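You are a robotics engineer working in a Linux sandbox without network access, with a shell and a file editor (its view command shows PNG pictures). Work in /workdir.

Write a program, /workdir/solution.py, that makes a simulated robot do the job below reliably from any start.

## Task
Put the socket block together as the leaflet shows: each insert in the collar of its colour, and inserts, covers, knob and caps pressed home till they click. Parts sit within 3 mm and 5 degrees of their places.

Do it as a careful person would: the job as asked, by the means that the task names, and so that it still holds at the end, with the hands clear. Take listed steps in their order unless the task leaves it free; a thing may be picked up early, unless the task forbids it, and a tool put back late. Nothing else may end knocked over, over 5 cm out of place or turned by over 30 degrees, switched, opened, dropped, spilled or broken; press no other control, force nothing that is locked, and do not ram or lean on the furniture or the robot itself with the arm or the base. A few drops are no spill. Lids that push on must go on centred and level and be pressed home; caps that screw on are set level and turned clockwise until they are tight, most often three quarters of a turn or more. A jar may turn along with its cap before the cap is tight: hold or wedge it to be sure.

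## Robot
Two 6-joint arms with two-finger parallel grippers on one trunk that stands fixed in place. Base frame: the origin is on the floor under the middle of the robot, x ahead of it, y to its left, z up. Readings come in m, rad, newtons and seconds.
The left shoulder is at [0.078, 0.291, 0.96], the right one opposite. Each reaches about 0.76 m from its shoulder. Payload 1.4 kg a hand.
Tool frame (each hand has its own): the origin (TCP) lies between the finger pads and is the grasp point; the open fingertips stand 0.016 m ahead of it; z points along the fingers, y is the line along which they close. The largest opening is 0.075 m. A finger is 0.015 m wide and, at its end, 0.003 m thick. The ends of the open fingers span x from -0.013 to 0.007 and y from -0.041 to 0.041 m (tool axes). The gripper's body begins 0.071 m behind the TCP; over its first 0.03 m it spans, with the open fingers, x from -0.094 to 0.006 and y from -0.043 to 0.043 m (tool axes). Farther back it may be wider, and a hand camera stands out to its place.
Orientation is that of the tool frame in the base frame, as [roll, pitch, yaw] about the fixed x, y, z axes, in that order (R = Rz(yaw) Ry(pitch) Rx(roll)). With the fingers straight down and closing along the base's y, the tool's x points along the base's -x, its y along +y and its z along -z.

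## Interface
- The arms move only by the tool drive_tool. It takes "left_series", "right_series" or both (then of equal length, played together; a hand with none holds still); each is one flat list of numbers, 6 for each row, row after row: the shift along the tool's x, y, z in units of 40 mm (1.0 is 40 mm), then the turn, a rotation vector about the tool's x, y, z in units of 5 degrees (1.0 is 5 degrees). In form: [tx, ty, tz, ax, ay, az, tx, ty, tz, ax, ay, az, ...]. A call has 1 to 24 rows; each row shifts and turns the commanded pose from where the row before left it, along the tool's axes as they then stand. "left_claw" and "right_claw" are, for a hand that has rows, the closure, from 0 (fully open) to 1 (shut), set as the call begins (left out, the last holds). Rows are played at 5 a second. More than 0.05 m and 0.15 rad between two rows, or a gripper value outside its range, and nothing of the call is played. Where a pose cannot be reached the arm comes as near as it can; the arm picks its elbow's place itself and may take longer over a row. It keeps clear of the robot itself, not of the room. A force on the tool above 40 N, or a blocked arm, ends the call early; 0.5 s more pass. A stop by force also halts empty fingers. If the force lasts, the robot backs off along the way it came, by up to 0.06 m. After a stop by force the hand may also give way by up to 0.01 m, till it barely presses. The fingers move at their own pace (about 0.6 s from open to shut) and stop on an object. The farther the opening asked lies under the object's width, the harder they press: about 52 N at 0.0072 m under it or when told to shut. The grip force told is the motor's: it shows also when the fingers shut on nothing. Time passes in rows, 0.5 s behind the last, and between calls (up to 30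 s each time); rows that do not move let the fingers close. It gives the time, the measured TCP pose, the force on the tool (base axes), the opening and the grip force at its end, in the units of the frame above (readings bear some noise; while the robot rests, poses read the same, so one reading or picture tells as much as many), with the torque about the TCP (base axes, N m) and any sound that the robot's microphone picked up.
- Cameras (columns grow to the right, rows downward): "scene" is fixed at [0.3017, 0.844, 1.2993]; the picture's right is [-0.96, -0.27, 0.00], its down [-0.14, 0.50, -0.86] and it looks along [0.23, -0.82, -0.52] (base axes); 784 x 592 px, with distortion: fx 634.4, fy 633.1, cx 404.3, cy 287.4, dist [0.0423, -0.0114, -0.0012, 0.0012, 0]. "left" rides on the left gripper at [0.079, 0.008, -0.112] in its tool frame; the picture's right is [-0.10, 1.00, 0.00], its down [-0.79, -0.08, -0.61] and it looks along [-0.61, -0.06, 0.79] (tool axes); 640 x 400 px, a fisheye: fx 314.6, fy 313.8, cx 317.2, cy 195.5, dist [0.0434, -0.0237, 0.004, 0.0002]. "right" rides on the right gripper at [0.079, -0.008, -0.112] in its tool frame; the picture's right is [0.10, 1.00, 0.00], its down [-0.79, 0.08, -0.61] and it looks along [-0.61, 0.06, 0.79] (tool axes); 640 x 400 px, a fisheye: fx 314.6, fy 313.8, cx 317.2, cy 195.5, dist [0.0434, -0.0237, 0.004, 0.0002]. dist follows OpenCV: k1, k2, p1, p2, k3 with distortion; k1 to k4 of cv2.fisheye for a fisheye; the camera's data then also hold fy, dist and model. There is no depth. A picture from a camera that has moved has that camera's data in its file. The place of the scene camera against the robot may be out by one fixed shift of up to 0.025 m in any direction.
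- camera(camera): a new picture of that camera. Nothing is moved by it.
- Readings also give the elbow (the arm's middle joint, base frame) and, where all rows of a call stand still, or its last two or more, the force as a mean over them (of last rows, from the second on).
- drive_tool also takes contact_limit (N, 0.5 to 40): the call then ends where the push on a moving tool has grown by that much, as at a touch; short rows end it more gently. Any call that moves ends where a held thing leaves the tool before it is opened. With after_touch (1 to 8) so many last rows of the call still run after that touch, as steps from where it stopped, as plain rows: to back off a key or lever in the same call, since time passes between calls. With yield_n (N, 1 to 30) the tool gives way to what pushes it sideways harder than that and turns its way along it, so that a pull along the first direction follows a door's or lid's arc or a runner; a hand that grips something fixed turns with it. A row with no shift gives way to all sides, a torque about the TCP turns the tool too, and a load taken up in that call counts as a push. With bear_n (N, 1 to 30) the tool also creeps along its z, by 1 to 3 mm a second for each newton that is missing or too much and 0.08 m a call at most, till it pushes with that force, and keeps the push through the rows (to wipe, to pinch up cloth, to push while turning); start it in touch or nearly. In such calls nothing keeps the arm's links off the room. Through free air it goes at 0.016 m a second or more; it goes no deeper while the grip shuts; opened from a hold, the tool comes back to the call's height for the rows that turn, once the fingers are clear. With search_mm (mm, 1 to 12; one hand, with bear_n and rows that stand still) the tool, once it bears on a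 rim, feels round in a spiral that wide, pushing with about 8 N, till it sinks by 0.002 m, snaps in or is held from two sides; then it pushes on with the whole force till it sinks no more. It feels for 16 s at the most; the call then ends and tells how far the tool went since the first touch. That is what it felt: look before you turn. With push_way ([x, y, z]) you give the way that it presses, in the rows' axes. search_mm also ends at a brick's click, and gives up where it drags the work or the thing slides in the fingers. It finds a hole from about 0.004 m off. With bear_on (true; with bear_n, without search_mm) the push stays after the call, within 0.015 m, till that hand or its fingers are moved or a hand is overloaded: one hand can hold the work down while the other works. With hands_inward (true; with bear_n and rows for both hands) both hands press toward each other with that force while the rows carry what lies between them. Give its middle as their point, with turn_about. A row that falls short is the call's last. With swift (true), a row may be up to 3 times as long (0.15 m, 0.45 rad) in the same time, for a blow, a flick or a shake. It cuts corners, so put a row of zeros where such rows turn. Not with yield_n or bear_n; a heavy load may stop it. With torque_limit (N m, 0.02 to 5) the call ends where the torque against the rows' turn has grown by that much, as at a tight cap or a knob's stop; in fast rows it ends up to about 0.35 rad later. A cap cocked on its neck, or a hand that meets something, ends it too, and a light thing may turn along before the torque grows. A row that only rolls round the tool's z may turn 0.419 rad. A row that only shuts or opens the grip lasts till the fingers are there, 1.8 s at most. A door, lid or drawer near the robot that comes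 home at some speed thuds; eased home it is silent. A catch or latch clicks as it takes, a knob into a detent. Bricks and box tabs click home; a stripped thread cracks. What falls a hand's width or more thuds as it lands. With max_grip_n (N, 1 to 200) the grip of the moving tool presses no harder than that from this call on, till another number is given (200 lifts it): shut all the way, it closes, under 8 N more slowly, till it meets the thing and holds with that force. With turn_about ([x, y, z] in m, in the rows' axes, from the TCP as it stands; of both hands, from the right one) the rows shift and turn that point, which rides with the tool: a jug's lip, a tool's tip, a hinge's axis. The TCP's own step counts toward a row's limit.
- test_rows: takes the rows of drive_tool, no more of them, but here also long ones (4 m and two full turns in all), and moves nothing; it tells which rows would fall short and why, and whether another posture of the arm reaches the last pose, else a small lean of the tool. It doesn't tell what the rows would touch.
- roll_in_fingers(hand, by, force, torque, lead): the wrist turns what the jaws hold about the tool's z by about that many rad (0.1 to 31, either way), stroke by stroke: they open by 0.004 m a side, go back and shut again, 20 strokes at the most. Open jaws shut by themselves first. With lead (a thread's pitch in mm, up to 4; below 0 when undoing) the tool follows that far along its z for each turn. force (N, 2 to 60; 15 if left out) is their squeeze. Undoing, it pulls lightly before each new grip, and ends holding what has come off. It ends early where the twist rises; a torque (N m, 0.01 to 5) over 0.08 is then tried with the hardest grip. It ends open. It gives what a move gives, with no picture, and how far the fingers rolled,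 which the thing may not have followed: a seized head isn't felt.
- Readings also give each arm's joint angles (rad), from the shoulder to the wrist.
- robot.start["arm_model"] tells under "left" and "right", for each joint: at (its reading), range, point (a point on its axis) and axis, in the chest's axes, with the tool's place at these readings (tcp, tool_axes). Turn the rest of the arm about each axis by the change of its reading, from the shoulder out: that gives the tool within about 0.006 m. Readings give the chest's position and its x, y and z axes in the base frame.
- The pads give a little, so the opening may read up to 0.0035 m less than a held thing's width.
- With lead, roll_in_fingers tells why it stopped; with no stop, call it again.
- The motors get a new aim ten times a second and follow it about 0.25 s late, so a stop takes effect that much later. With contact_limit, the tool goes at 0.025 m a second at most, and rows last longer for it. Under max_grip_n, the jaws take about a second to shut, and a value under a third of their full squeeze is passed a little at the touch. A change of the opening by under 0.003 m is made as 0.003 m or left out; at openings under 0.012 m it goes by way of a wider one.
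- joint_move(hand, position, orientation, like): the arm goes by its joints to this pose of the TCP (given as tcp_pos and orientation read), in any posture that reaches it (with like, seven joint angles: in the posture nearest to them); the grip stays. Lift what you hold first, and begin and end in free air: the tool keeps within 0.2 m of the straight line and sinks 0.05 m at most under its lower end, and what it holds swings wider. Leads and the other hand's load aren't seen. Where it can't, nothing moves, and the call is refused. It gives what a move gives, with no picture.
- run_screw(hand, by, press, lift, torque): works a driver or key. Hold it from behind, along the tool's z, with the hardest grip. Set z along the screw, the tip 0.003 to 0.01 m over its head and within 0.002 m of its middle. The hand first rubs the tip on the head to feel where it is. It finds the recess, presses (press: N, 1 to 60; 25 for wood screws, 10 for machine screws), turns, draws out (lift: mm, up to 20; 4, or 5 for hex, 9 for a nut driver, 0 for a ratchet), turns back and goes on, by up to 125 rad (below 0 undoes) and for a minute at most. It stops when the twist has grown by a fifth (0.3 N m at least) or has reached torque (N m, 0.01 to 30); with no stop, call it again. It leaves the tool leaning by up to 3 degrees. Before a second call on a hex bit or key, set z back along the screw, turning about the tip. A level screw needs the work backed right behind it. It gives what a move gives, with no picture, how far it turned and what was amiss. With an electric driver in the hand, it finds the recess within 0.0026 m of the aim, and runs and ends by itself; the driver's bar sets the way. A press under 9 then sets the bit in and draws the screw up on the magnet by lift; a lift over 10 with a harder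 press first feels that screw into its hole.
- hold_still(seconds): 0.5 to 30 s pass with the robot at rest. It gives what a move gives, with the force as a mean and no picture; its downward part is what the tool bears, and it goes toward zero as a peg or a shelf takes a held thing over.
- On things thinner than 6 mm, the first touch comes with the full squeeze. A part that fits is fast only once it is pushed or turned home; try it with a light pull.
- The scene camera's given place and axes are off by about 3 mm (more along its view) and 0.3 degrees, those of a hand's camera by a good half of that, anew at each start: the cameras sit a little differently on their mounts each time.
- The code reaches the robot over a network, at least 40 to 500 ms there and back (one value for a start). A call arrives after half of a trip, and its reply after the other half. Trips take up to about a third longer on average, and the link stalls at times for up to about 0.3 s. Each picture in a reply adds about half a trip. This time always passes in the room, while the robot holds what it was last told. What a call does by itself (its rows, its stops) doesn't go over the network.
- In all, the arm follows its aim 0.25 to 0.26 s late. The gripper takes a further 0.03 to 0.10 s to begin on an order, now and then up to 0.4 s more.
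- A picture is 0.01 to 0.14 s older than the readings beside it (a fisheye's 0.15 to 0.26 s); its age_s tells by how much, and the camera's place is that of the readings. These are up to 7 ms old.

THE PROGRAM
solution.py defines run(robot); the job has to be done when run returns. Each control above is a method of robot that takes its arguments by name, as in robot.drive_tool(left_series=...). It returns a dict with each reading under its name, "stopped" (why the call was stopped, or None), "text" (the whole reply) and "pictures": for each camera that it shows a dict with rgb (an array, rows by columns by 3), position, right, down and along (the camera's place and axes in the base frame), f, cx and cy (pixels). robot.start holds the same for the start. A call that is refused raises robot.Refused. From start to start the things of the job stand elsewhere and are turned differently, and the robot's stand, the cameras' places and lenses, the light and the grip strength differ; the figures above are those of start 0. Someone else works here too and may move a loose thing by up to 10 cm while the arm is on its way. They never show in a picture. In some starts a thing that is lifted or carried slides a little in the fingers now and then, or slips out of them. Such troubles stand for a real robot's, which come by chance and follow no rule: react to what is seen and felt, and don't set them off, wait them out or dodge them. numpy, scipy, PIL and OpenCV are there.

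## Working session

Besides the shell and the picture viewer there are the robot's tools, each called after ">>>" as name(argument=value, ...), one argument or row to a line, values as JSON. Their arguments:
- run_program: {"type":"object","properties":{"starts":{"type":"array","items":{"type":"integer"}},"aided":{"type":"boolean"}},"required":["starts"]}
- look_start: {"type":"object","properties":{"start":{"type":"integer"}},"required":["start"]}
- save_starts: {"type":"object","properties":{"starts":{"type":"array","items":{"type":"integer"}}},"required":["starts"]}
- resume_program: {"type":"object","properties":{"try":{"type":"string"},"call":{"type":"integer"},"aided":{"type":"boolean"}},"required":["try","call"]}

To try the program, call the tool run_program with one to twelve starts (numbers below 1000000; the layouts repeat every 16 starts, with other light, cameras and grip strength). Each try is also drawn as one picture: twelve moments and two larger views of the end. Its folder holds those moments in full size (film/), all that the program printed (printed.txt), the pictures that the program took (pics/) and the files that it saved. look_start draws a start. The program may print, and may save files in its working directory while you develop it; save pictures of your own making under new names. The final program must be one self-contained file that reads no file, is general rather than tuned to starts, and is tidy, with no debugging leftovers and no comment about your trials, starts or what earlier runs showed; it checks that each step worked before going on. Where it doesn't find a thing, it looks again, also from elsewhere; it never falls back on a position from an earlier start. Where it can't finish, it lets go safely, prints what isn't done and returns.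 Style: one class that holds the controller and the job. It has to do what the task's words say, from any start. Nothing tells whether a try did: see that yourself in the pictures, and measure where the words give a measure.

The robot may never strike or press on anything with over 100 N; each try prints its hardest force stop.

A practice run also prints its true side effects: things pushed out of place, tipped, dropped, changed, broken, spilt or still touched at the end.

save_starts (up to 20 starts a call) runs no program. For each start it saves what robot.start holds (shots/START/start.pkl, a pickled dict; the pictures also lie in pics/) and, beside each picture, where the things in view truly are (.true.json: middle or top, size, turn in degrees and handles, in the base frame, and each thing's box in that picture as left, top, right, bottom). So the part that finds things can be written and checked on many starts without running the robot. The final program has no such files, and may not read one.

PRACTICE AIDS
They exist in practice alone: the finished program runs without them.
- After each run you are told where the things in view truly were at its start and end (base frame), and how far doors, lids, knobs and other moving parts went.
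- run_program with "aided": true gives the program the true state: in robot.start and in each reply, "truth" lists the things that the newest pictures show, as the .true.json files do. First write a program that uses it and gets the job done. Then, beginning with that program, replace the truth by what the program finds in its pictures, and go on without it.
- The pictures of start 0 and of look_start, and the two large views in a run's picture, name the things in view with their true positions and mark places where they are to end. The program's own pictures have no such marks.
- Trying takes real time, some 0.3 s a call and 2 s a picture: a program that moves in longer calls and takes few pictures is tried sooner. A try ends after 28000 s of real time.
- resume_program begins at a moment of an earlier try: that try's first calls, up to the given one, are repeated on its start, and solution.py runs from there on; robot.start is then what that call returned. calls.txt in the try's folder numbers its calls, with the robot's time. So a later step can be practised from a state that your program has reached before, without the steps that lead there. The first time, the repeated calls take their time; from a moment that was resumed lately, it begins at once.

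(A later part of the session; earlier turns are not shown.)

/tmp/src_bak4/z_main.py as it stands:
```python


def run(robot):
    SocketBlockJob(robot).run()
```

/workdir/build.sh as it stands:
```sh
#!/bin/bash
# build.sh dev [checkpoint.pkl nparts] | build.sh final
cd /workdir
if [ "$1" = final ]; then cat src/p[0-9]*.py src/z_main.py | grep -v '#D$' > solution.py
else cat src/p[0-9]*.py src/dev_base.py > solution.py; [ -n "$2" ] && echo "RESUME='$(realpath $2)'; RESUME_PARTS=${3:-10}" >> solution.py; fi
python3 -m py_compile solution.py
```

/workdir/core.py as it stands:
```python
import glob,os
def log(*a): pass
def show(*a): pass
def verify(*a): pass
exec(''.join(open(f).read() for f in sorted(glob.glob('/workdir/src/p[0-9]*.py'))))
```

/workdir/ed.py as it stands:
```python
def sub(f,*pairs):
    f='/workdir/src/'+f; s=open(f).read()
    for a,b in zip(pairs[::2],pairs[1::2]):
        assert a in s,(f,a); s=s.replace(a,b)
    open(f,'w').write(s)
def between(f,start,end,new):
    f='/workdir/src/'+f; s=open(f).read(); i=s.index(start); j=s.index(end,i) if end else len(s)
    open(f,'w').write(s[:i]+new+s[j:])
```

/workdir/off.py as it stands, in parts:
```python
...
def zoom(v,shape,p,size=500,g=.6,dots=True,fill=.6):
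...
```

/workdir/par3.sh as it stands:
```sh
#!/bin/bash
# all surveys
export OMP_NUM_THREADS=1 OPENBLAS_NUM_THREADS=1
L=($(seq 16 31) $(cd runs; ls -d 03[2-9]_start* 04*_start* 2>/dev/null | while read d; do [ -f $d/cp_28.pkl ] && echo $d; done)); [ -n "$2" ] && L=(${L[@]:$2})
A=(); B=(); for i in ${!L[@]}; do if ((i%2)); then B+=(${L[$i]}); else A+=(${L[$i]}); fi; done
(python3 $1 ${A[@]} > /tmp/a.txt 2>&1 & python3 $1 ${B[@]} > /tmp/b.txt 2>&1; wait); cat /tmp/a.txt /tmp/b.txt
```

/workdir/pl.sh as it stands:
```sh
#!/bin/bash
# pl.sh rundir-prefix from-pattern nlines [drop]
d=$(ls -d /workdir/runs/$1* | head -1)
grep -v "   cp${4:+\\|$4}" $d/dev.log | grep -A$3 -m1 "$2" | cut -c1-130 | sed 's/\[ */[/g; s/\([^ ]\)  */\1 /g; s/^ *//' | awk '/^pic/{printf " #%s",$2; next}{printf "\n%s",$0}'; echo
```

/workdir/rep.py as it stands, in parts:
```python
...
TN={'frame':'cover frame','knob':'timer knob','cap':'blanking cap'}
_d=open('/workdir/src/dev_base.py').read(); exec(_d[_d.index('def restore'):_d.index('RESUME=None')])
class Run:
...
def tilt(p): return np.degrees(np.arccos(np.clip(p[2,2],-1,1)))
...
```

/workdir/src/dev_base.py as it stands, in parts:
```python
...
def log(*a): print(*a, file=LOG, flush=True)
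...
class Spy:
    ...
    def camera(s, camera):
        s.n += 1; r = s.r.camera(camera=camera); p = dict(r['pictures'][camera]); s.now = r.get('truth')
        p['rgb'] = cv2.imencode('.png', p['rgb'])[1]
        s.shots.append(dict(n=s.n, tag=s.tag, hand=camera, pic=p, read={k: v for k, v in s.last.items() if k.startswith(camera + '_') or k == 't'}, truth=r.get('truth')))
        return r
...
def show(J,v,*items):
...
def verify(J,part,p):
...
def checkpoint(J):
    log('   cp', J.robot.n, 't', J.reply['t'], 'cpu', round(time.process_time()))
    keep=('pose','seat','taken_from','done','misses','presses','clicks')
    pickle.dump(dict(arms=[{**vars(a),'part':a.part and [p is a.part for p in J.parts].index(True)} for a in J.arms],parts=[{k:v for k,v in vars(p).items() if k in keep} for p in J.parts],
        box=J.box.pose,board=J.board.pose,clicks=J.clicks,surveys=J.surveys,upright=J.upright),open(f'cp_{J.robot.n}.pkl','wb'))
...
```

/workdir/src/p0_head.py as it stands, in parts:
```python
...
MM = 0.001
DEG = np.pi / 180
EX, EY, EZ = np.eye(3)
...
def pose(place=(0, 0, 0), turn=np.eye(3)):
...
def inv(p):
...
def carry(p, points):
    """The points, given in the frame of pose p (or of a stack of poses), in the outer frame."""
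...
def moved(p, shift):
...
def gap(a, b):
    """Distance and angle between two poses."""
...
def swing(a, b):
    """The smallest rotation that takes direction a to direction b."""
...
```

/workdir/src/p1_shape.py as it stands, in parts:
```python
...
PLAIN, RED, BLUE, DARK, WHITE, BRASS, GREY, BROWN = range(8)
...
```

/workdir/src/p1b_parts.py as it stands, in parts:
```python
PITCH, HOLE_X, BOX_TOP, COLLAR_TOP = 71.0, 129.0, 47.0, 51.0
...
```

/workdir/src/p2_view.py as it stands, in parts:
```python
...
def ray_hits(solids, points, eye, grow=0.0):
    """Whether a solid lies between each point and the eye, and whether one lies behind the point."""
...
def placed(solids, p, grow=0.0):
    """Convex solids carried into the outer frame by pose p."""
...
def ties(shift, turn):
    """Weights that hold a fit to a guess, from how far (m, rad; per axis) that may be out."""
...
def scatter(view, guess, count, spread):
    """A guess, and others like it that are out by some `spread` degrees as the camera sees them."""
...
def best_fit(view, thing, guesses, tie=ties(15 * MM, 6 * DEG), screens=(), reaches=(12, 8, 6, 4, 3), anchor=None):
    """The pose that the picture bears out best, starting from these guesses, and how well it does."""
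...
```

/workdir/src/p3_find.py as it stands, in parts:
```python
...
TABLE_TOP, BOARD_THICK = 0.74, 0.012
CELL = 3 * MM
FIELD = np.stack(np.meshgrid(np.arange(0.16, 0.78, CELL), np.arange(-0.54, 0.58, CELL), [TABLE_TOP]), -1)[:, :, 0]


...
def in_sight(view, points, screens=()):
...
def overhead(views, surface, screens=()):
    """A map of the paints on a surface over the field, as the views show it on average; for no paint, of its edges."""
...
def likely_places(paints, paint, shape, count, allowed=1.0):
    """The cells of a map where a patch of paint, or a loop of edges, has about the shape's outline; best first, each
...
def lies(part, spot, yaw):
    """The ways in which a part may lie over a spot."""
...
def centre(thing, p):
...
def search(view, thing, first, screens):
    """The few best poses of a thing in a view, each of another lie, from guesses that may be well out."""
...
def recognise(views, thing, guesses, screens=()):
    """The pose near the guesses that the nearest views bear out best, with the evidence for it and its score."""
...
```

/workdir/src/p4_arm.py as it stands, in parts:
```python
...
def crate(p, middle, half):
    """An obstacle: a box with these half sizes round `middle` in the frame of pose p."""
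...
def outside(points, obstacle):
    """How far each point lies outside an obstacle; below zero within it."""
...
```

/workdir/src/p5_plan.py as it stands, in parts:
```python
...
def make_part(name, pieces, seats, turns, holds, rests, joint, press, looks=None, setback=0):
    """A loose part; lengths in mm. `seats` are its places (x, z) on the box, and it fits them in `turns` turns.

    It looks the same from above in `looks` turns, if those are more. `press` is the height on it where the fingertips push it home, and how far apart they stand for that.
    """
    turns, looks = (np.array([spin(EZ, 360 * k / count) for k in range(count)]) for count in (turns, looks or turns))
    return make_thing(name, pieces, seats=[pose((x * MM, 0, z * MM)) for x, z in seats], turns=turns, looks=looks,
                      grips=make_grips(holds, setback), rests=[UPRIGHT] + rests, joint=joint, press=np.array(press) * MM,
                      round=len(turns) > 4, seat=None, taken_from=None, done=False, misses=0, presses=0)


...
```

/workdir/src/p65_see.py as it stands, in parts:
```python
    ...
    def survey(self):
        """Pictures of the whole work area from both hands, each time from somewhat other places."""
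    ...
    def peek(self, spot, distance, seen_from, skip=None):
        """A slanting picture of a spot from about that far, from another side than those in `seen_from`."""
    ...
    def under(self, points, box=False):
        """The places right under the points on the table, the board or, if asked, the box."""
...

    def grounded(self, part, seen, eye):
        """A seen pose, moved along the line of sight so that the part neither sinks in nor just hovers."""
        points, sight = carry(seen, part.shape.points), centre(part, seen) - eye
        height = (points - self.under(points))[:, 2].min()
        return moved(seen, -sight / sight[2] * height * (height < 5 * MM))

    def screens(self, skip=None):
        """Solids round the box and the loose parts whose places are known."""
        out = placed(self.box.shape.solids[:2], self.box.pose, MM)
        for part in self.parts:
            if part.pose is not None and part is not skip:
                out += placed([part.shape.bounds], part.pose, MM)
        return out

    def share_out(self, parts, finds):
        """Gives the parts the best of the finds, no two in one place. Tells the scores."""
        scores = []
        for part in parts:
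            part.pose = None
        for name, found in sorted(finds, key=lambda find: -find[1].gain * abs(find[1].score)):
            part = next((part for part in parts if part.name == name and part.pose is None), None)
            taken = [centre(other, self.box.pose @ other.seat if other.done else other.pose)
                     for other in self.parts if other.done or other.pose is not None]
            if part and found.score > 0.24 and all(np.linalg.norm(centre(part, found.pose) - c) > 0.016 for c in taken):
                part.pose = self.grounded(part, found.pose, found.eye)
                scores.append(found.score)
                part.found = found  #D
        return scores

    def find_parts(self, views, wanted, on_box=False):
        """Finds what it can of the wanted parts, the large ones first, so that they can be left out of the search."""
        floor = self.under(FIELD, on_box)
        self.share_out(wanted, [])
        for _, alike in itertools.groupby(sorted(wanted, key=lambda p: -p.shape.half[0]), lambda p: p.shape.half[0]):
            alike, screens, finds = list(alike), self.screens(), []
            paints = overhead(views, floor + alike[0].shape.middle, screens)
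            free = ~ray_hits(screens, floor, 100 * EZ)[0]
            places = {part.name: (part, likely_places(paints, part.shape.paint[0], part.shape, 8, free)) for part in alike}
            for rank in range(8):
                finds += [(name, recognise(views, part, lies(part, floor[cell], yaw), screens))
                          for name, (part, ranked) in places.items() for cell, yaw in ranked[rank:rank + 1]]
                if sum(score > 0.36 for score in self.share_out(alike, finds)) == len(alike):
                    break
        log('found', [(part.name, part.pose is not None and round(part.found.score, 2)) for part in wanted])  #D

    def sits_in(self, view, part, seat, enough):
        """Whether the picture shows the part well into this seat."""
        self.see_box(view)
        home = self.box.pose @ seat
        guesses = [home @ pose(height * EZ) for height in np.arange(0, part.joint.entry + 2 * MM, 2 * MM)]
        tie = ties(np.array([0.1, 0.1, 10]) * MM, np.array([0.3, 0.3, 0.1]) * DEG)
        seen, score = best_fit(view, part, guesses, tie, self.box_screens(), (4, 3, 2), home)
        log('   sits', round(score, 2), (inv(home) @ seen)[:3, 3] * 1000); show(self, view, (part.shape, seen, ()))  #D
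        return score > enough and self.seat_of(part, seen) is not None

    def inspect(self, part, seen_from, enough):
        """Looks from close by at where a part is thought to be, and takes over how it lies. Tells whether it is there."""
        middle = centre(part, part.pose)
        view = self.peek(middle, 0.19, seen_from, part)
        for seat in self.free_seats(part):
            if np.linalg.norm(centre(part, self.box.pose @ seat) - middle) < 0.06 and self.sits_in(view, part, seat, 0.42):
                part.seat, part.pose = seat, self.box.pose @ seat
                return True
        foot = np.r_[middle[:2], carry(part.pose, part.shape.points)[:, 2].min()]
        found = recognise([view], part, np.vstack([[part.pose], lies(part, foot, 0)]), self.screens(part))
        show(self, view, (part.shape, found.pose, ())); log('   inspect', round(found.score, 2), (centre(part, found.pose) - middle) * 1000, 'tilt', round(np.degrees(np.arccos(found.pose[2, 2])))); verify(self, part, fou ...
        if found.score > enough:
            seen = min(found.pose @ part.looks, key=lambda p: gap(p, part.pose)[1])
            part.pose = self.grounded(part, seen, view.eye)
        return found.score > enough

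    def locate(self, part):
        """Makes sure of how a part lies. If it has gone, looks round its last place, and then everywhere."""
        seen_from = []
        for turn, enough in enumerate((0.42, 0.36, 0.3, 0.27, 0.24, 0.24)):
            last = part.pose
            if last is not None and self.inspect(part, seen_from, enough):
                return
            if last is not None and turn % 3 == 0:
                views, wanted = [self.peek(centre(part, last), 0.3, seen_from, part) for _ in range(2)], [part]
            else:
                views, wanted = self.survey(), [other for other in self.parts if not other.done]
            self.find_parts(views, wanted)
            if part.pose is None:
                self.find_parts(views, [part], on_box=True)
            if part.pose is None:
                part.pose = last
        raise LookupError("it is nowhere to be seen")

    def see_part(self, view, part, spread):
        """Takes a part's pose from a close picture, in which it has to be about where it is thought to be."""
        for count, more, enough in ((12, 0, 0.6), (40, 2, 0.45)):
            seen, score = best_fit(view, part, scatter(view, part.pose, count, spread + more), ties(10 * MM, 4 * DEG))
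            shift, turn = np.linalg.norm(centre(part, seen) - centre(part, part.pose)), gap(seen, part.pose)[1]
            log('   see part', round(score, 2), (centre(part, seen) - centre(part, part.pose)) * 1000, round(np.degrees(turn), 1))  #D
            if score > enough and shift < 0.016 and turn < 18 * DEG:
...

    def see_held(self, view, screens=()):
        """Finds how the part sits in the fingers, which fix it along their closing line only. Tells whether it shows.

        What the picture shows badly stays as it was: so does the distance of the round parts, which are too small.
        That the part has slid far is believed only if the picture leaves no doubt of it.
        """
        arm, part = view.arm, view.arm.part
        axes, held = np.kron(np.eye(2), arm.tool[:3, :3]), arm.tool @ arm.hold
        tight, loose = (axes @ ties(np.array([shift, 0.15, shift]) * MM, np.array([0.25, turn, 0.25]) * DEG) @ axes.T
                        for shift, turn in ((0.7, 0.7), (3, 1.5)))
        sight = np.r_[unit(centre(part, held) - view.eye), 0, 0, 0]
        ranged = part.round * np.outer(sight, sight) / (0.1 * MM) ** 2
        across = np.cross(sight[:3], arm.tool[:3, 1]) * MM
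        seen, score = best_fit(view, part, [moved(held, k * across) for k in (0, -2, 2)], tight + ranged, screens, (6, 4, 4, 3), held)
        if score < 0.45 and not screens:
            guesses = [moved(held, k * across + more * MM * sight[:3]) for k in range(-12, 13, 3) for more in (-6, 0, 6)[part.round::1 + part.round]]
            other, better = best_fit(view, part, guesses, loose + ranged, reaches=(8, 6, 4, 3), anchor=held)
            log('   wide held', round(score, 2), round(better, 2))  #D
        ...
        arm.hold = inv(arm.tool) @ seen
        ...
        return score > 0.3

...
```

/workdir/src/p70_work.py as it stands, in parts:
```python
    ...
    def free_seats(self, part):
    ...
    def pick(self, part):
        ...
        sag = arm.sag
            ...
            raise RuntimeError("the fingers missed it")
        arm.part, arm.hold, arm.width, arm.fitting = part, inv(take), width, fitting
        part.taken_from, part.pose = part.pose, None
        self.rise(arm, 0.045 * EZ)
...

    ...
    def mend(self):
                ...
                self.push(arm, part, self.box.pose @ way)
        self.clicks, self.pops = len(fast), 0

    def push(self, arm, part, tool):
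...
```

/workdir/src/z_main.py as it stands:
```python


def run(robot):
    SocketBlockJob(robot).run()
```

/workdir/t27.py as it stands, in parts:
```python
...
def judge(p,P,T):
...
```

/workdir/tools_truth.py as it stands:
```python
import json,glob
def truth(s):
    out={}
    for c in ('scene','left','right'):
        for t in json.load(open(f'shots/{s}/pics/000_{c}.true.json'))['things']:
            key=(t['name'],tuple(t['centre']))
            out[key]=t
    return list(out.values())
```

```bash
cd /workdir && cat > /tmp/e.py <<'E'
from ed import *
between('p65_see.py','    def grounded','    def sits_in','''    def grounded(self, part, seen, eye):
        """A seen pose, set level if it nearly is, and moved along the line of sight till the part rests on something."""
        middle = centre(part, seen)
        up = max((seen[:3, :3] @ rest[2, :3] for rest in part.rests), key=lambda way: way[2])
        if up[2] > np.cos((7 if part.round else 5) * DEG):
            seen = pose(middle, swing(up, EZ)) @ moved(seen, -middle)
        points, sight = carry(seen, part.shape.points), middle - eye
        height = (points - self.under(points))[:, 2].min()
        return moved(seen, -sight / sight[2] * height * (height < 5 * MM))

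    def screens(self, skip=None):
        """Solids round the box and the parts whose places are known."""
        out = placed(self.box.shape.solids[:2], self.box.pose, MM)
        for part in self.parts:
            if part.done and part.round:
                out += placed(part.shape.solids, self.box.pose @ part.seat, MM)
            elif part.pose is not None and part is not skip:
                out += placed([part.shape.bounds], part.pose, MM)
        return out

    def taken(self, part, p, others):
        """Whether one of the others is known to be where the part would be at this pose."""
        places = [centre(other, self.box.pose @ other.seat if other.done else other.pose)
                  for other in others if other.done or other.pose is not None]
        return any(np.linalg.norm(centre(part, p) - place) < 0.016 + 0.01 * part.round * other.done
                   for place, other in zip(places, [o for o in others if o.done or o.pose is not None]))

    def share_out(self, parts, finds):
        """Gives the parts the best of the finds, no two in one place."""
        for part in parts:
            part.pose, part.score = None, 0
        for name, found in sorted(finds, key=lambda find: -find[1].gain * abs(find[1].score)):
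            part = next((part for part in parts if part.name == name and part.pose is None), None)
            if part and found.score > 0.24 and not self.taken(part, found.pose, self.parts):
                part.pose, part.score = self.grounded(part, found.pose, found.eye), found.score

    def find_parts(self, views, wanted, on_box=False):
        """Finds what it can of the wanted parts by their paint, the large ones first, so that they can be left out of
        the search; then the rest by their edges. Places near the board come first."""
        floor, finds = self.under(FIELD, on_box), []
        astray = np.maximum(outside(floor, crate(self.board.pose, self.board.shape.middle, self.board.shape.half)), 0)
        self.share_out(wanted, finds)
        for by_paint, size in itertools.product((True, False), sorted({part.shape.half[0] for part in wanted})[::-1]):
            alike = [part for part in wanted if part.shape.half[0] == size and part.score < SURE]
            self.share_out(alike, [])
            screens, places = self.screens(), {}
            if alike:
                paints = overhead(views, floor + alike[0].shape.middle, screens)
            for part in alike:
                chance = ~ray_hits(screens, floor, 100 * EZ)[0] / (1 + (astray / 0.17) ** 4)
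                for dud in part.duds:
                    chance *= np.linalg.norm((floor - dud)[..., :2], axis=-1) > 0.03
                places[part.name] = part, likely_places(paints, part.shape.paint[0] if by_paint else PLAIN, part.shape, 5, chance)
            for rank in range(5):
                if all(part.score > SURE for part in alike):
                    break
                finds += [(name, recognise(views, part, lies(part, floor[cell], yaw), screens))
                          for name, (part, ranked) in places.items() for cell, yaw in ranked[rank:rank + 1]]
                self.share_out(alike, finds)
        log('found', [(part.name, round(float(part.score), 2)) for part in wanted])  #D

''')
between('p65_see.py','    def taken','    def share_out','''    def taken(self, part, p, loose=True):
        """Whether a fitted part, or if asked a loose one, is known to be where this part would be at that pose."""
        for other in self.parts:
            place = self.box.pose @ other.seat if other.done else other.pose if loose else None
            if place is not None and np.linalg.norm(centre(part, p) - centre(other, place)) < 0.016:
                return True
        return False

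''')
sub('p65_see.py','not self.taken(part, found.pose, self.parts)','not self.taken(part, found.pose)')
between('p65_see.py','    def inspect','    def see_held','''    def inspect(self, part, seen_from, enough):
        """Looks from close by at where a part is thought to be, and takes over how it lies. Tells whether it is there.

        A dim picture will do if it bears out what was thought. A place that shows nothing is left out of the next search.
        """
        middle = centre(part, part.pose)
        view = self.peek(middle, 0.19, seen_from, part)
        for seat in self.free_seats(part):
            if np.linalg.norm(centre(part, self.box.pose @ seat) - middle) < 0.06 and self.sits_in(view, part, seat, 0.42):
                part.seat, part.pose = seat, self.box.pose @ seat
                return True
        foot = np.r_[middle[:2], carry(part.pose, part.shape.points)[:, 2].min()]
        found = recognise([view], part, np.vstack([[part.pose], lies(part, foot, 0)]), self.screens(part))
        seen = min(found.pose @ part.looks, key=lambda p: gap(p, part.pose)[1])
        agrees = np.linalg.norm(centre(part, seen) - middle) < 8 * MM and gap(seen, part.pose)[1] < (20 if part.round else 10) * DEG
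        show(self, view, (part.shape, found.pose, ())); log('   inspect', round(found.score, 2), (centre(part, found.pose) - middle) * 1000, 'tilt', round(np.degrees(np.arccos(found.pose[2, 2]))), agrees); verify(self, part, found.pose)  #D
        if found.score < (0.22 if agrees and not part.doubted else enough) or self.taken(part, seen, loose=False):
            part.duds = part.duds[-2:] + [middle] * (found.score < 0.15)
            return False
        part.pose, part.score, part.duds = self.grounded(part, seen, view.eye), found.score, []
        return True

    def locate(self, part):
        """Makes sure of how a part lies. If it has gone, looks round its last place, and then everywhere."""
        seen_from = []
        for turn, enough in enumerate((0.42, 0.36, 0.33, 0.3, 0.27, 0.27, 0.24, 0.24, 0.24)):
            last = part.pose
            if last is not None and self.inspect(part, seen_from, enough):
                return
            if last is not None and turn % 3 == 0:
                views, wanted = [self.peek(centre(part, last), 0.3, seen_from, part) for _ in range(2)], [part]
            else:
                views, wanted = self.survey(), [other for other in self.parts if not other.done]
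            self.find_parts(views, wanted)
            if part.pose is None:
                self.find_parts(views, [part], on_box=True)
            if part.pose is None:
                part.pose = last
        raise LookupError("it is nowhere to be seen")

    def see_part(self, view, part, spread):
        """Takes a part's pose from a close picture, in which it has to be about where it is thought to be."""
        tie = ties(12 * MM, np.array([1.5, 1.5, 5]) * DEG)
        for count, more, enough in ((12, 0, 0.6), (40, 2, 0.45)):
            seen, score = best_fit(view, part, scatter(view, part.pose, count, spread + more), tie, anchor=part.pose)
            shift, turn = np.linalg.norm(centre(part, seen) - centre(part, part.pose)), gap(seen, part.pose)[1]
            log('   see part', round(score, 2), (centre(part, seen) - centre(part, part.pose)) * 1000, round(np.degrees(turn), 1))  #D
            part.doubted = score < enough or shift > 0.016 or turn > 18 * DEG
            if not part.doubted:
                part.pose = seen
                show(self, view, (part.shape, seen, ())); verify(self, part, seen)  #D
                return
        show(self, view, (part.shape, seen, ()))  #D
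        raise RuntimeError("it was not where it had been")

''')
sub('p5_plan.py','seat=None, taken_from=None, done=False, misses=0, presses=0)','seat=None, taken_from=None, done=False, doubted=False, duds=[], score=0,\n                      misses=0, presses=0)')
sub('p3_find.py','CELL = 3 * MM\n','CELL = 3 * MM\nSURE = 0.36  # a score that makes it needless to seek a part further\n')
sub('dev_base.py',"'presses','clicks')","'presses','clicks','doubted','duds','score')")
E
PYTHONPATH=. python3 /tmp/e.py; cat > t43.py <<'E'
from t42 import *
from t27 import judge
if __name__=='__main__':
  for name in sys.argv[1:]:
    J,V,T=survey(name); t1=time.time(); J.find_parts(V,J.parts); o=[]
    for p in J.parts:
        if p.pose is None: o.append(f'[{p.name} MISSING]'); continue
        bad,s=judge(p,p.pose,T); o.append(f'[{p.name} {p.score:.2f} {s}]' if bad else f'{p.score:.2f}')
    print(name[-7:],*o,round(time.time()-t1),flush=True)
E
time ./par3.sh t43.py
```

```text
16 0.56 0.62 0.64 0.57 0.72 0.66 0.35 0.70 0.58 0.42 51
18 0.54 0.59 0.64 0.46 0.70 0.60 0.54 0.60 0.57 0.41 27
20 0.55 0.63 0.57 0.67 0.84 0.74 0.48 0.70 0.53 0.52 28
22 0.54 0.63 0.68 0.61 0.85 0.61 0.57 0.55 0.64 0.36 24
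24 0.49 0.58 0.68 0.54 0.80 0.68 0.43 0.75 0.64 0.56 24
26 0.39 0.61 0.68 0.60 0.84 0.64 0.50 0.57 0.46 0.40 23
28 0.57 0.68 0.68 0.66 0.65 0.70 0.45 0.76 0.55 0.53 22
30 0.58 0.64 0.69 0.65 0.88 0.74 0.55 0.71 0.61 0.57 27
_start1 0.35 0.56 0.66 0.66 0.76 0.65 0.38 0.61 0.37 0.29 54
_start3 0.34 0.62 0.70 0.61 0.83 0.70 0.34 0.60 0.48 0.42 67
start32 0.44 0.63 0.61 0.58 0.76 0.65 0.42 0.72 0.52 0.46 25
start37 0.41 0.65 0.74 0.71 0.77 0.57 0.41 0.69 0.67 0.54 24
start42 0.38 0.66 0.68 0.62 0.82 0.63 0.50 0.59 0.43 0.37 29
start45 0.39 0.65 0.52 0.63 0.80 0.54 0.42 [knob 0.58 d14 t0:0 y-7] 0.59 0.59 28
17 0.44 0.65 0.75 0.73 0.72 0.71 0.43 0.81 0.58 0.34 42
19 0.49 0.57 0.68 0.58 0.85 0.69 [timer cover MISSING] 0.62 0.60 0.57 45
21 0.40 0.61 0.73 0.68 0.81 0.57 0.44 0.63 0.65 0.49 27
23 0.51 0.69 0.74 0.62 0.71 0.73 0.61 0.70 0.59 0.44 24
25 0.45 0.63 0.70 0.73 0.83 0.67 0.47 0.72 0.57 0.54 22
27 0.46 0.58 0.64 0.64 0.81 0.56 0.43 0.63 0.63 0.57 26
29 0.36 0.60 0.62 0.57 0.84 0.49 0.47 0.63 0.58 0.49 29
31 0.52 0.62 0.72 0.69 0.77 0.53 0.58 0.59 0.45 0.47 24
start11 0.46 0.59 0.67 0.59 0.80 0.55 0.43 0.60 0.52 0.52 24
_start4 0.53 0.65 0.54 0.67 0.77 0.66 0.45 0.67 0.53 0.49 22
start34 0.52 0.64 0.65 0.55 0.70 0.60 0.55 0.63 0.58 0.46 26
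start41 0.51 0.63 0.76 0.73 0.86 0.74 0.57 0.74 0.63 0.57 22
start44 0.54 0.66 0.66 0.64 0.65 0.69 0.39 0.70 0.57 0.56 23
start47 0.47 0.56 0.71 0.56 0.64 0.59 0.53 0.60 [cap 0.46 d8 t23:180 y-16] 0.36 43
real	8m0.113s
user	14m53.050s
sys	0m2.798s
```

```bash
cd /workdir && cat > /tmp/x.py <<'E'
from t42 import *
import core
J,V,T=survey('19'); t=[t for t in T if t['name']=='timer cover'][0]; print(t)
part=J.parts[6]; part.pose=None; spot=J.under(np.array([t['centre']]))[0]
f=recognise(V,part,lies(part,spot,0),J.screens()); print(f.score,f.gain,centre(part,f.pose)-t['centre'],tilt(f.pose))
W=sorted(V,key=lambda v:-in_sight(v,carry(f.pose,part.rough.spot_at),J.screens()).mean()**3/np.linalg.norm(v.eye-spot))[:4]
cv2.imwrite('v/s.png',np.hstack([zoom(v,part.shape,f.pose,380,1,fill=1.5) for v in W]))
E
PYTHONPATH=. python3 /tmp/x.py
```

```text
Traceback (most recent call last):
  File "/tmp/x.py", line 1, in <module>
    from t42 import *
  File "/workdir/t42.py", line 2, in <module>
    from rep import *
  File "/workdir/rep.py", line 2, in <module>
    from off import *
  File "/workdir/off.py", line 1, in <module>
    from core import *
  File "/workdir/core.py", line 5, in <module>
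    exec(''.join(open(f).read() for f in sorted(glob.glob('/workdir/src/p[0-9]*.py'))))
    ~~~~^^^^^^^^^^^^^^^^^^^^^^^^^^^^^^^^^^^^^^^^^^^^^^^^^^^^^^^^^^^^^^^^^^^^^^^^^^^^^^^
  File "<string>", line 5, in <module>
ModuleNotFoundError: No module named 'cv2'
```

```bash
cd /workdir && cp /tmp/x.py x5.py && python3 x5.py
```

```text
{'name': 'timer cover', 'centre': [0.536, -0.338, 0.752], 'size': [0.056, 0.056, 0.024], 'yaw': 160.0, 'tilt': 0, 'foot_top_z': [0.74, 0.764], 'box': [188, 163, 214, 193]}
0.3999426496635719 165.8428853938278 [ 0.  0. -0.] 0.6850451995844918
```

View /workdir/v/s.png

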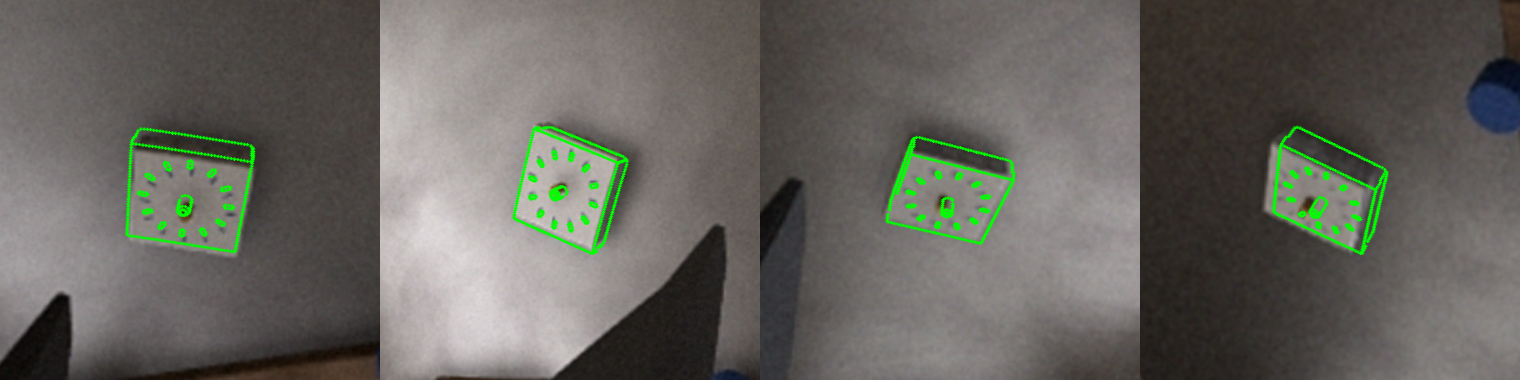

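```bash
cd /workdir && cat > /tmp/e.py <<'E'
from ed import *
sub('p65_see.py','part.shape, 5, chance)','part.shape, 8, chance)','for rank in range(5):','for rank in range(8):')
sub('p70_work.py',
'''        arm.part, arm.hold, arm.width, arm.fitting = part, inv(take), width, fitting
''','''        on_box = centre(part, part.pose)[2] > self.box.pose[2, 3] + BOX_TOP * MM
        arm.part, arm.hold, arm.width, arm.fitting = part, inv(take), width, fitting and not (on_box and part.round)
''',
'''        self.clicks, self.pops = len(fast), 0
''','''        if self.pops and self.clicks - self.pops < len(fast):
            print("A catch has sprung and could not be pressed home again.")
        self.clicks, self.pops = len(fast), 0
''')
sub('dev_base.py',"s.now = r.get('truth')\n","s.now = r.get('truth')\n        if 'heard' in r['text']: log('   CAMERA HEARD', s.n, r['text'][:200])\n")
E
PYTHONPATH=. python3 /tmp/e.py; ls runs/033_start42/cp_4* runs/033_start45/cp_4*; ./pl.sh 033_start42 "PART cap 447" 50 'land\|truth' | cut -c1-140; ./build.sh dev runs/033_start42/cp_474.pkl 2
```

```text
runs/033_start42/cp_403.pkl
runs/033_start42/cp_413.pkl
runs/033_start42/cp_426.pkl
runs/033_start42/cp_438.pkl
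runs/033_start42/cp_447.pkl
runs/033_start42/cp_459.pkl
runs/033_start42/cp_472.pkl
runs/033_start42/cp_474.pkl
runs/033_start45/cp_408.pkl
runs/033_start45/cp_421.pkl
runs/033_start45/cp_430.pkl
runs/033_start45/cp_441.pkl
runs/033_start45/cp_450.pkl
runs/033_start45/cp_461.pkl
runs/033_start45/cp_473.pkl
runs/033_start45/cp_475.pkl

PART cap 447 #449
inspect 0.62 [0.1 2.6 -1.6] tilt 1
plan cap 0.01 0.04 0.31 0
arm left width 0.0235 lean 16 fitting True
see part 0.66 [1.7 -1.8 -0.3] 1.5 #453
see part 0.68 [1.0 1.0 0.8] 1.0 #455
closed 20.2 23.5
see held 0.56 [-0.3 0.1 -0.2] [0.0 -0.0 0.0] #459
goal seat 0.28 [556.6 168.7 794.7]
wide held 0.32 0.4 1 7
see held 0.32 [-0.3 0.0 -0.2] [0.0 0.0 0.0] #462
see box 0.7 [2.5 -2.2 -2.4] [0.1 -0.0 0.0] #462
wide held 0.35 0.55 3 17
see held 0.55 [-1.4 -0.0 4.8] [0.0 18.3 0.0] #464
see box 0.71 [-0.3 0.0 0.4] [-0.0 -0.0 -0.1] #464
at [0.8 -0.5 -3.6] [-0.3 0.1 -0.2]
at [-0.9 -1.3 -7.8] [-0.5 0.4 -0.2]
at [-1.0 -1.8 -11.7] [-0.7 0.5 0.2]
see box 0.65 [-1.0 -0.1 0.2] [0.1 -0.2 -0.2] #469
see held 0.4 [0.2 -0.1 0.1] [-0.0 -0.0 0.0] #469
seat off [-0.8 -0.9 -2.3] [-0.9 0.4 0.4]
press left 14 0.11
see box 0.67 [-0.1 -2.2 0.7] [-0.2 0.3 0.1] #474
sits 0.17 [0.0 0.0 2.8] #474
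TROUBLE it does not sit in its place 474
see box 0.57 [-0.6 2.7 -0.4] [-0.1 0.4 0.2]
wide [256.7 256.6 264.1] 0.57 [-0.6 2.7 -0.4] [-0.1 0.4 0.2] #476
sits 0.31 [0.0 -0.0 4.3] #476 #476
inspect 0.31 [0.2 -1.3 5.7] tilt 79
found [('cap', False)]
found [('cap', np.float64(0.24))]
see box 0.64 [2.0 -1.7 -0.1] [-0.1 -0.2 -0.1] #482
sits 0.18 [0.0 0.0 3.0] #482 #482
```

>>> resume_program(
  try="033_start42",
  call=474,
  aided=true,
)

```text
start 42: the program crashed; ended at 981 s after 2 calls; force stops 0; side effects: none; picture: runs/034_start42/film.png
truly, at the start (base frame, m): wall box middle [0.571, 0.039, 0.777], turned -83.0 degrees; cover frame middle [0.482, 0.253, 0.765], turned 7.0 degrees; switch insert middle [0.391, -0.095, 0.773], turned 177.0 degrees; socket insert middle [0.496, -0.084, 0.773], turned 4.0 degrees; timer insert middle [0.481, 0.043, 0.773], turned -83.0 degrees; switch cover middle [0.398, 0.032, 0.76], turned -83.0 degrees; socket cover middle [0.387, 0.122, 0.762], turned -83.0 degrees; timer cover middle [0.391, -0.171, 0.764], turned -41.0 degrees; timer knob middle [0.492, -0.308, 0.748], turned 18.0 degrees; blanking cap middle [0.644, -0.172, 0.763], turned 28.0 degrees; blanking cap middle [0.391, -0.026, 0.763], turned 82.0 degrees; brown parts board middle [0.496, 0.045, 0.751], turned -83.0 degrees
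truly, at the end (base frame, m): wall box middle [0.57, 0.039, 0.777], turned -83.0 degrees; cover frame middle [0.571, 0.039, 0.802], turned 97.0 degrees; switch cover middle [0.562, 0.11, 0.814], turned -83.0 degrees; socket cover middle [0.57, 0.039, 0.817], turned -83.0 degrees; timer cover middle [0.579, -0.031, 0.818], turned -83.0 degrees; timer knob middle [0.579, -0.031, 0.829], turned 15.0 degrees; blanking cap middle [0.587, -0.089, 0.801], turned 61.0 degrees; blanking cap middle [0.555, 0.165, 0.805], turned -27.0 degrees; brown parts board middle [0.495, 0.045, 0.751], turned -83.0 degrees; tart middle [0.616, 0.433, 0.754], turned 147.0 degrees; socket block leaflet middle [0.838, 0.069, 0.873], turned -105.0 degrees; tart middle [0.7, 0.433, 0.754], turned -99.0 degrees; baking tray middle [0.7, 0.474, 0.744], turned 90.0 degrees; tart middle [0.616, 0.516, 0.754], turned 90.0 degrees; tart middle [0.784, 0.433, 0.754], turned 15.0 degrees; tart middle [0.7, 0.516, 0.754], turned -156.0 degrees
truly, parts that move: pizza box left front ear turns from 90 (shut) to 0 (open) degrees: -0 at the start, -0 to -0 on the way, -0 at the end
Traceback (most recent call last):
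  File "solution.py", line 1772, in run
    for p in [p for p in J.parts if not p.done][:RESUME_PARTS]: J.put_on(p)
                                                                ~~~~~~~~^^^
  File "solution.py", line 1678, in put_on
    self.advance(part)
    ~~~~~~~~~~~~^^^^^^
  File "solution.py", line 1668, in advance
    self.locate(part)
    ~~~~~~~~~~~^^^^^^
  File "solution.py", line 1321, in locate
    if last is not None and self.inspect(part, seen_from, enough):
                            ~~~~~~~~~~~~^^^^^^^^^^^^^^^^^^^^^^^^^
  File "solution.py", line 1311, in inspect
    part.duds = part.duds[-2:] + [middle] * (found.score < 0.15)
                                 ~~~~~~~~~^~~~~~~~~~~~~~~~~~~~~~
TypeError: can't multiply sequence by non-int of type 'numpy.bool'
```

```bash
cd /workdir && sed -i 's/\[middle\] \* (found.score < 0.15)/[middle] * int(found.score < 0.15)/' src/p65_see.py && ./build.sh dev runs/033_start42/cp_474.pkl 2
```

```text
(no output)
```

>>> resume_program(
  try="033_start42",
  call=474,
  aided=true,
)

```text
start 42: the program ran to its end; ended at 1113 s after 48 calls; force stops 0; side effects: none; picture: runs/035_start42/film.png
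truly, at the start (base frame, m): wall box middle [0.571, 0.039, 0.777], turned -83.0 degrees; cover frame middle [0.482, 0.253, 0.765], turned 7.0 degrees; switch insert middle [0.391, -0.095, 0.773], turned 177.0 degrees; socket insert middle [0.496, -0.084, 0.773], turned 4.0 degrees; timer insert middle [0.481, 0.043, 0.773], turned -83.0 degrees; switch cover middle [0.398, 0.032, 0.76], turned -83.0 degrees; socket cover middle [0.387, 0.122, 0.762], turned -83.0 degrees; timer cover middle [0.391, -0.171, 0.764], turned -41.0 degrees; timer knob middle [0.492, -0.308, 0.748], turned 18.0 degrees; blanking cap middle [0.644, -0.172, 0.763], turned 28.0 degrees; blanking cap middle [0.391, -0.026, 0.763], turned 82.0 degrees; brown parts board middle [0.496, 0.045, 0.751], turned -83.0 degrees
truly, at the end (base frame, m): wall box middle [0.57, 0.039, 0.777], turned -83.0 degrees; cover frame middle [0.57, 0.039, 0.802], turned 97.0 degrees; switch cover middle [0.562, 0.11, 0.814], turned -83.0 degrees; socket cover middle [0.57, 0.039, 0.817], turned -83.0 degrees; timer cover middle [0.579, -0.031, 0.818], turned -83.0 degrees; timer knob middle [0.579, -0.031, 0.829], turned 15.0 degrees; blanking cap middle [0.587, -0.089, 0.801], turned 61.0 degrees; blanking cap middle [0.555, 0.167, 0.801], turned -1.0 degrees; tart middle [0.616, 0.433, 0.754], turned 147.0 degrees; tart middle [0.616, 0.516, 0.754], turned 90.0 degrees; pizza box left front ear middle [0.581, 0.664, 0.741], turned to -0.0 degrees (shut 90.0, open 0.0)
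truly, parts that move: pizza box left front ear turns from 90 (shut) to 0 (open) degrees: -0 at the start, -0 to -0 on the way, -0 at the end
```

```bash
cd /workdir && ./pl.sh 035_start42 "PART" 70 'land' | cut -c1-140;  ./build.sh dev runs/033_start45/cp_475.pkl 2; python3 pv.py 035_start42 $(grep -o "pic [0-9]*" runs/035_start42/dev.log | cut -d' ' -f2 | uniq | head -4)
```

```text
PART cap 474
see box 0.6 [-0.5 2.8 -0.0] [0.0 0.3 0.2]
wide [282.8 282.8 288.6] 0.6 [-0.5 2.8 -0.0] [0.0 0.3 0.2] #476
sits 0.31 [-0.0 0.0 4.2] #476 #476
inspect 0.31 [0.1 -0.8 6.6] tilt 76 False
truth [2.4 0.7 1.7] tilt 76 19 yaw 59
found [('cap', 0.0)]
found [('cap', 0.0)]
see box 0.64 [0.9 -2.5 -0.9] [0.1 0.1 -0.3] #482
sits 0.3 [0.0 -0.0 -5.9] #482 #482
inspect 0.37 [2.4 -6.5 2.6] tilt 26 False
truth [4.7 -5.0 -2.2] tilt 26 19 yaw -58
plan cap 0.4 0.6 1.12 0.002
arm left width 0.0235 lean 46 fitting True
see part 0.44 [0.0 -1.8 0.5] 1.9
see part 0.45 [-0.0 -1.7 0.5] 1.9 #485
TROUBLE it was not where it had been 485
see box 0.64 [-1.4 -0.3 0.4] [-0.0 0.5 0.1] #487
sits 0.19 [-0.0 -0.0 2.7] #487 #487
inspect 0.42 [2.0 0.4 -1.0] tilt 13 False
truth [6.7 -4.6 -3.2] tilt 13 19 yaw -54
plan cap 0.28 0.29 0.56 0.004
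arm left width 0.0235 lean 27 fitting True
see part 0.6 [-3.0 0.8 0.2] 3.1 #489
truth [3.8 -3.8 -3.0] tilt 13 19 yaw -52
see part 0.55 [0.6 -2.9 -1.0] 1.1
see part 0.55 [0.6 -2.8 -1.0] 1.1 #491
truth [4.4 -6.6 -4.0] tilt 12 19 yaw -51
closed 22.4 23.5
see held 0.48 [-0.0 -0.0 -0.0] [0.0 -0.2 -0.0] #500
truth [4.8 -6.9 -1.9] tilt 11 17 yaw -53
goal seat 0.28 [557.3 164.2 793.3]
see held 0.46 [0.0 -0.0 0.0] [0.0 -0.4 -0.0] #502
truth [6.3 -4.5 -1.6] tilt 1 6 yaw -83
see box 0.63 [0.6 2.3 -0.1] [-0.1 0.1 0.1] #502
wide held 0.42 0.43
see held 0.42 [-0.0 -0.0 -0.0] [0.0 -0.1 -0.0] #504
truth [5.9 -4.9 -1.6] tilt 1 8 yaw -82
see box 0.65 [0.1 -0.1 -0.1] [-0.3 0.1 -0.2] #504
at [1.0 -1.1 -3.5] [-0.4 -0.3 0.2]
at [1.3 -1.5 -3.9] [-0.5 -0.2 -0.1]
at [4.9 2.1 -9.0] [0.2 -0.5 -0.4]
see box 0.61 [-0.6 0.1 -0.4] [-0.1 0.2 0.1]
wide [110.4 110.4 110.7] 0.61 [-0.6 0.1 -0.4] [-0.1 0.2 0.1] #509
see held 0.44 [-0.3 -0.0 -0.1] [-0.0 -0.1 0.0] #509
truth [6.8 -5.0 -1.3] tilt 1 6 yaw -82
seat off [5.1 2.8 1.4] [0.3 -0.6 -0.5]
press left 14 0.11
see box 0.65 [0.7 -2.8 0.7] [-0.0 0.1 0.2] #514
sits 0.65 [-0.1 0.0 0.9] #514
```

>>> resume_program(
  try="033_start45",
  call=475,
  aided=true,
)

```text
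start 45: the program ran to its end; ended at 1080 s after 55 calls; force stops 0; side effects: none; picture: runs/036_start45/film.png
truly, at the start (base frame, m): wall box middle [0.527, -0.027, 0.777], turned -91.0 degrees; cover frame middle [0.468, 0.197, 0.765], turned -1.0 degrees; switch insert middle [0.439, 0.075, 0.773], turned -91.0 degrees; socket insert middle [0.428, -0.043, 0.773], turned -114.0 degrees; timer insert middle [0.296, -0.106, 0.769], turned 2.0 degrees; switch cover middle [0.324, -0.017, 0.76], turned -95.0 degrees; socket cover middle [0.356, 0.081, 0.762], turned -91.0 degrees; timer cover middle [0.547, -0.249, 0.764], turned -67.0 degrees; timer knob middle [0.321, -0.204, 0.76], turned -171.0 degrees; blanking cap middle [0.332, -0.3, 0.752], turned 96.0 degrees; blanking cap middle [0.417, -0.343, 0.751], turned 38.0 degrees; brown parts board middle [0.453, -0.01, 0.751], turned -91.0 degrees
truly, at the end (base frame, m): wall box middle [0.526, -0.027, 0.777], turned -91.0 degrees; cover frame middle [0.527, -0.026, 0.802], turned 89.0 degrees; switch insert middle [0.528, 0.045, 0.792], turned -91.0 degrees; socket insert middle [0.527, -0.027, 0.792], turned -91.0 degrees; timer insert middle [0.525, -0.098, 0.793], turned -91.0 degrees; switch cover middle [0.528, 0.045, 0.814], turned -91.0 degrees; socket cover middle [0.527, -0.027, 0.817], turned -91.0 degrees; timer cover middle [0.525, -0.098, 0.818], turned -91.0 degrees; timer knob middle [0.525, -0.098, 0.829], turned 163.0 degrees; blanking cap middle [0.525, -0.156, 0.801], turned -123.0 degrees; blanking cap middle [0.529, 0.103, 0.801], turned 125.0 degrees; tart middle [0.516, 0.466, 0.754], turned 90.0 degrees; tart middle [0.516, 0.383, 0.754], turned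 147.0 degrees; pizza box left front ear middle [0.481, 0.614, 0.741], turned to -0.0 degrees (shut 90.0, open 0.0); tart middle [0.6, 0.465, 0.754], turned -156.0 degrees; tart middle [0.6, 0.382, 0.754], turned -99.0 degrees
truly, parts that move: pizza box left front ear turns from 90 (shut) to 0 (open) degrees: -0 at the start, -0 to -0 on the way, -0 at the end
```

```bash
cd /workdir && ./pl.sh 036_start45 "PART" 60 'land\|truth\|see box\|wide' | cut -c1-140; sed -i 's/on_box = centre(part, part.pose)\[2\] > self.box.pose\[2, 3\] + BOX_TOP \* MM/on_box = centre(part, part.pose)[2] > self.box.pose[2, 3] + 0.7 * BOX_TOP * MM/' src/p70_work.py; grep -n "on_box =" src/p70_work.py; ./build.sh dev
```

```text
PART cap 475 #477
sits 0.22 [-0.0 0.0 2.3] #477 #477
inspect 0.55 [0.6 0.2 5.7] tilt 27 False
plan cap 0.42 0.42 0.8 0
arm right width 0.0235 lean 13 fitting True
see part 0.65 [-0.3 -1.7 -0.8] 1.5 #479
see part 0.76 [-0.8 2.5 0.2] 0.4 #481
closed 22.3 23.5
see held 0.67 [0.2 0.1 0.1] [0.0 0.1 0.0] #486
goal stage 1.64 [355.5 -218.7 752.0]
see held 0.78 [0.0 0.0 0.0] [0.0 0.1 0.0] #488 #498
inspect 0.7 [0.8 2.7 0.3] tilt 0 True
plan cap 0.01 0.05 0.35 0
arm right width 0.0235 lean 20 fitting True
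see part 0.66 [0.9 1.4 -4.0] 0.2 #501
see part 0.72 [-0.4 1.4 -0.1] 0.3 #503
closed 20.2 23.5
see held 0.5 [0.3 -0.0 0.2] [-0.0 -0.0 -0.0] #508
goal seat 0.29 [529.1 -155.7 791.5]
see held 0.37 [0.2 -0.0 0.1] [-0.0 -0.0 -0.0] #510 #510
see held 0.39 [0.1 -0.0 0.1] [-0.0 -0.0 -0.0] #512 #512
at [-1.0 0.3 -1.4] [0.0 0.1 0.1]
at [1.4 -0.3 -3.6] [0.1 -0.5 0.1]
at [2.2 -0.4 -9.9] [-0.3 -1.1 0.1] #517
see held 0.66 [-0.1 0.1 -0.1] [0.0 0.1 0.0] #517
seat off [0.8 -0.5 1.0] [-0.4 -0.6 0.2]
press right 14 0.1 #522
sits 0.81 [0.0 0.0 0.8] #522
seat off [0.0 0.0 0.8] [0.0 0.1 -0.0]
call 525 ['heard: snap']
tip [0.4 0.4 -2.5] 9
tip 14 [0.5 0.7 -2.3] 9
END [] 530 1079.5
119:        on_box = centre(part, part.pose)[2] > self.box.pose[2, 3] + 0.7 * BOX_TOP * MM
```

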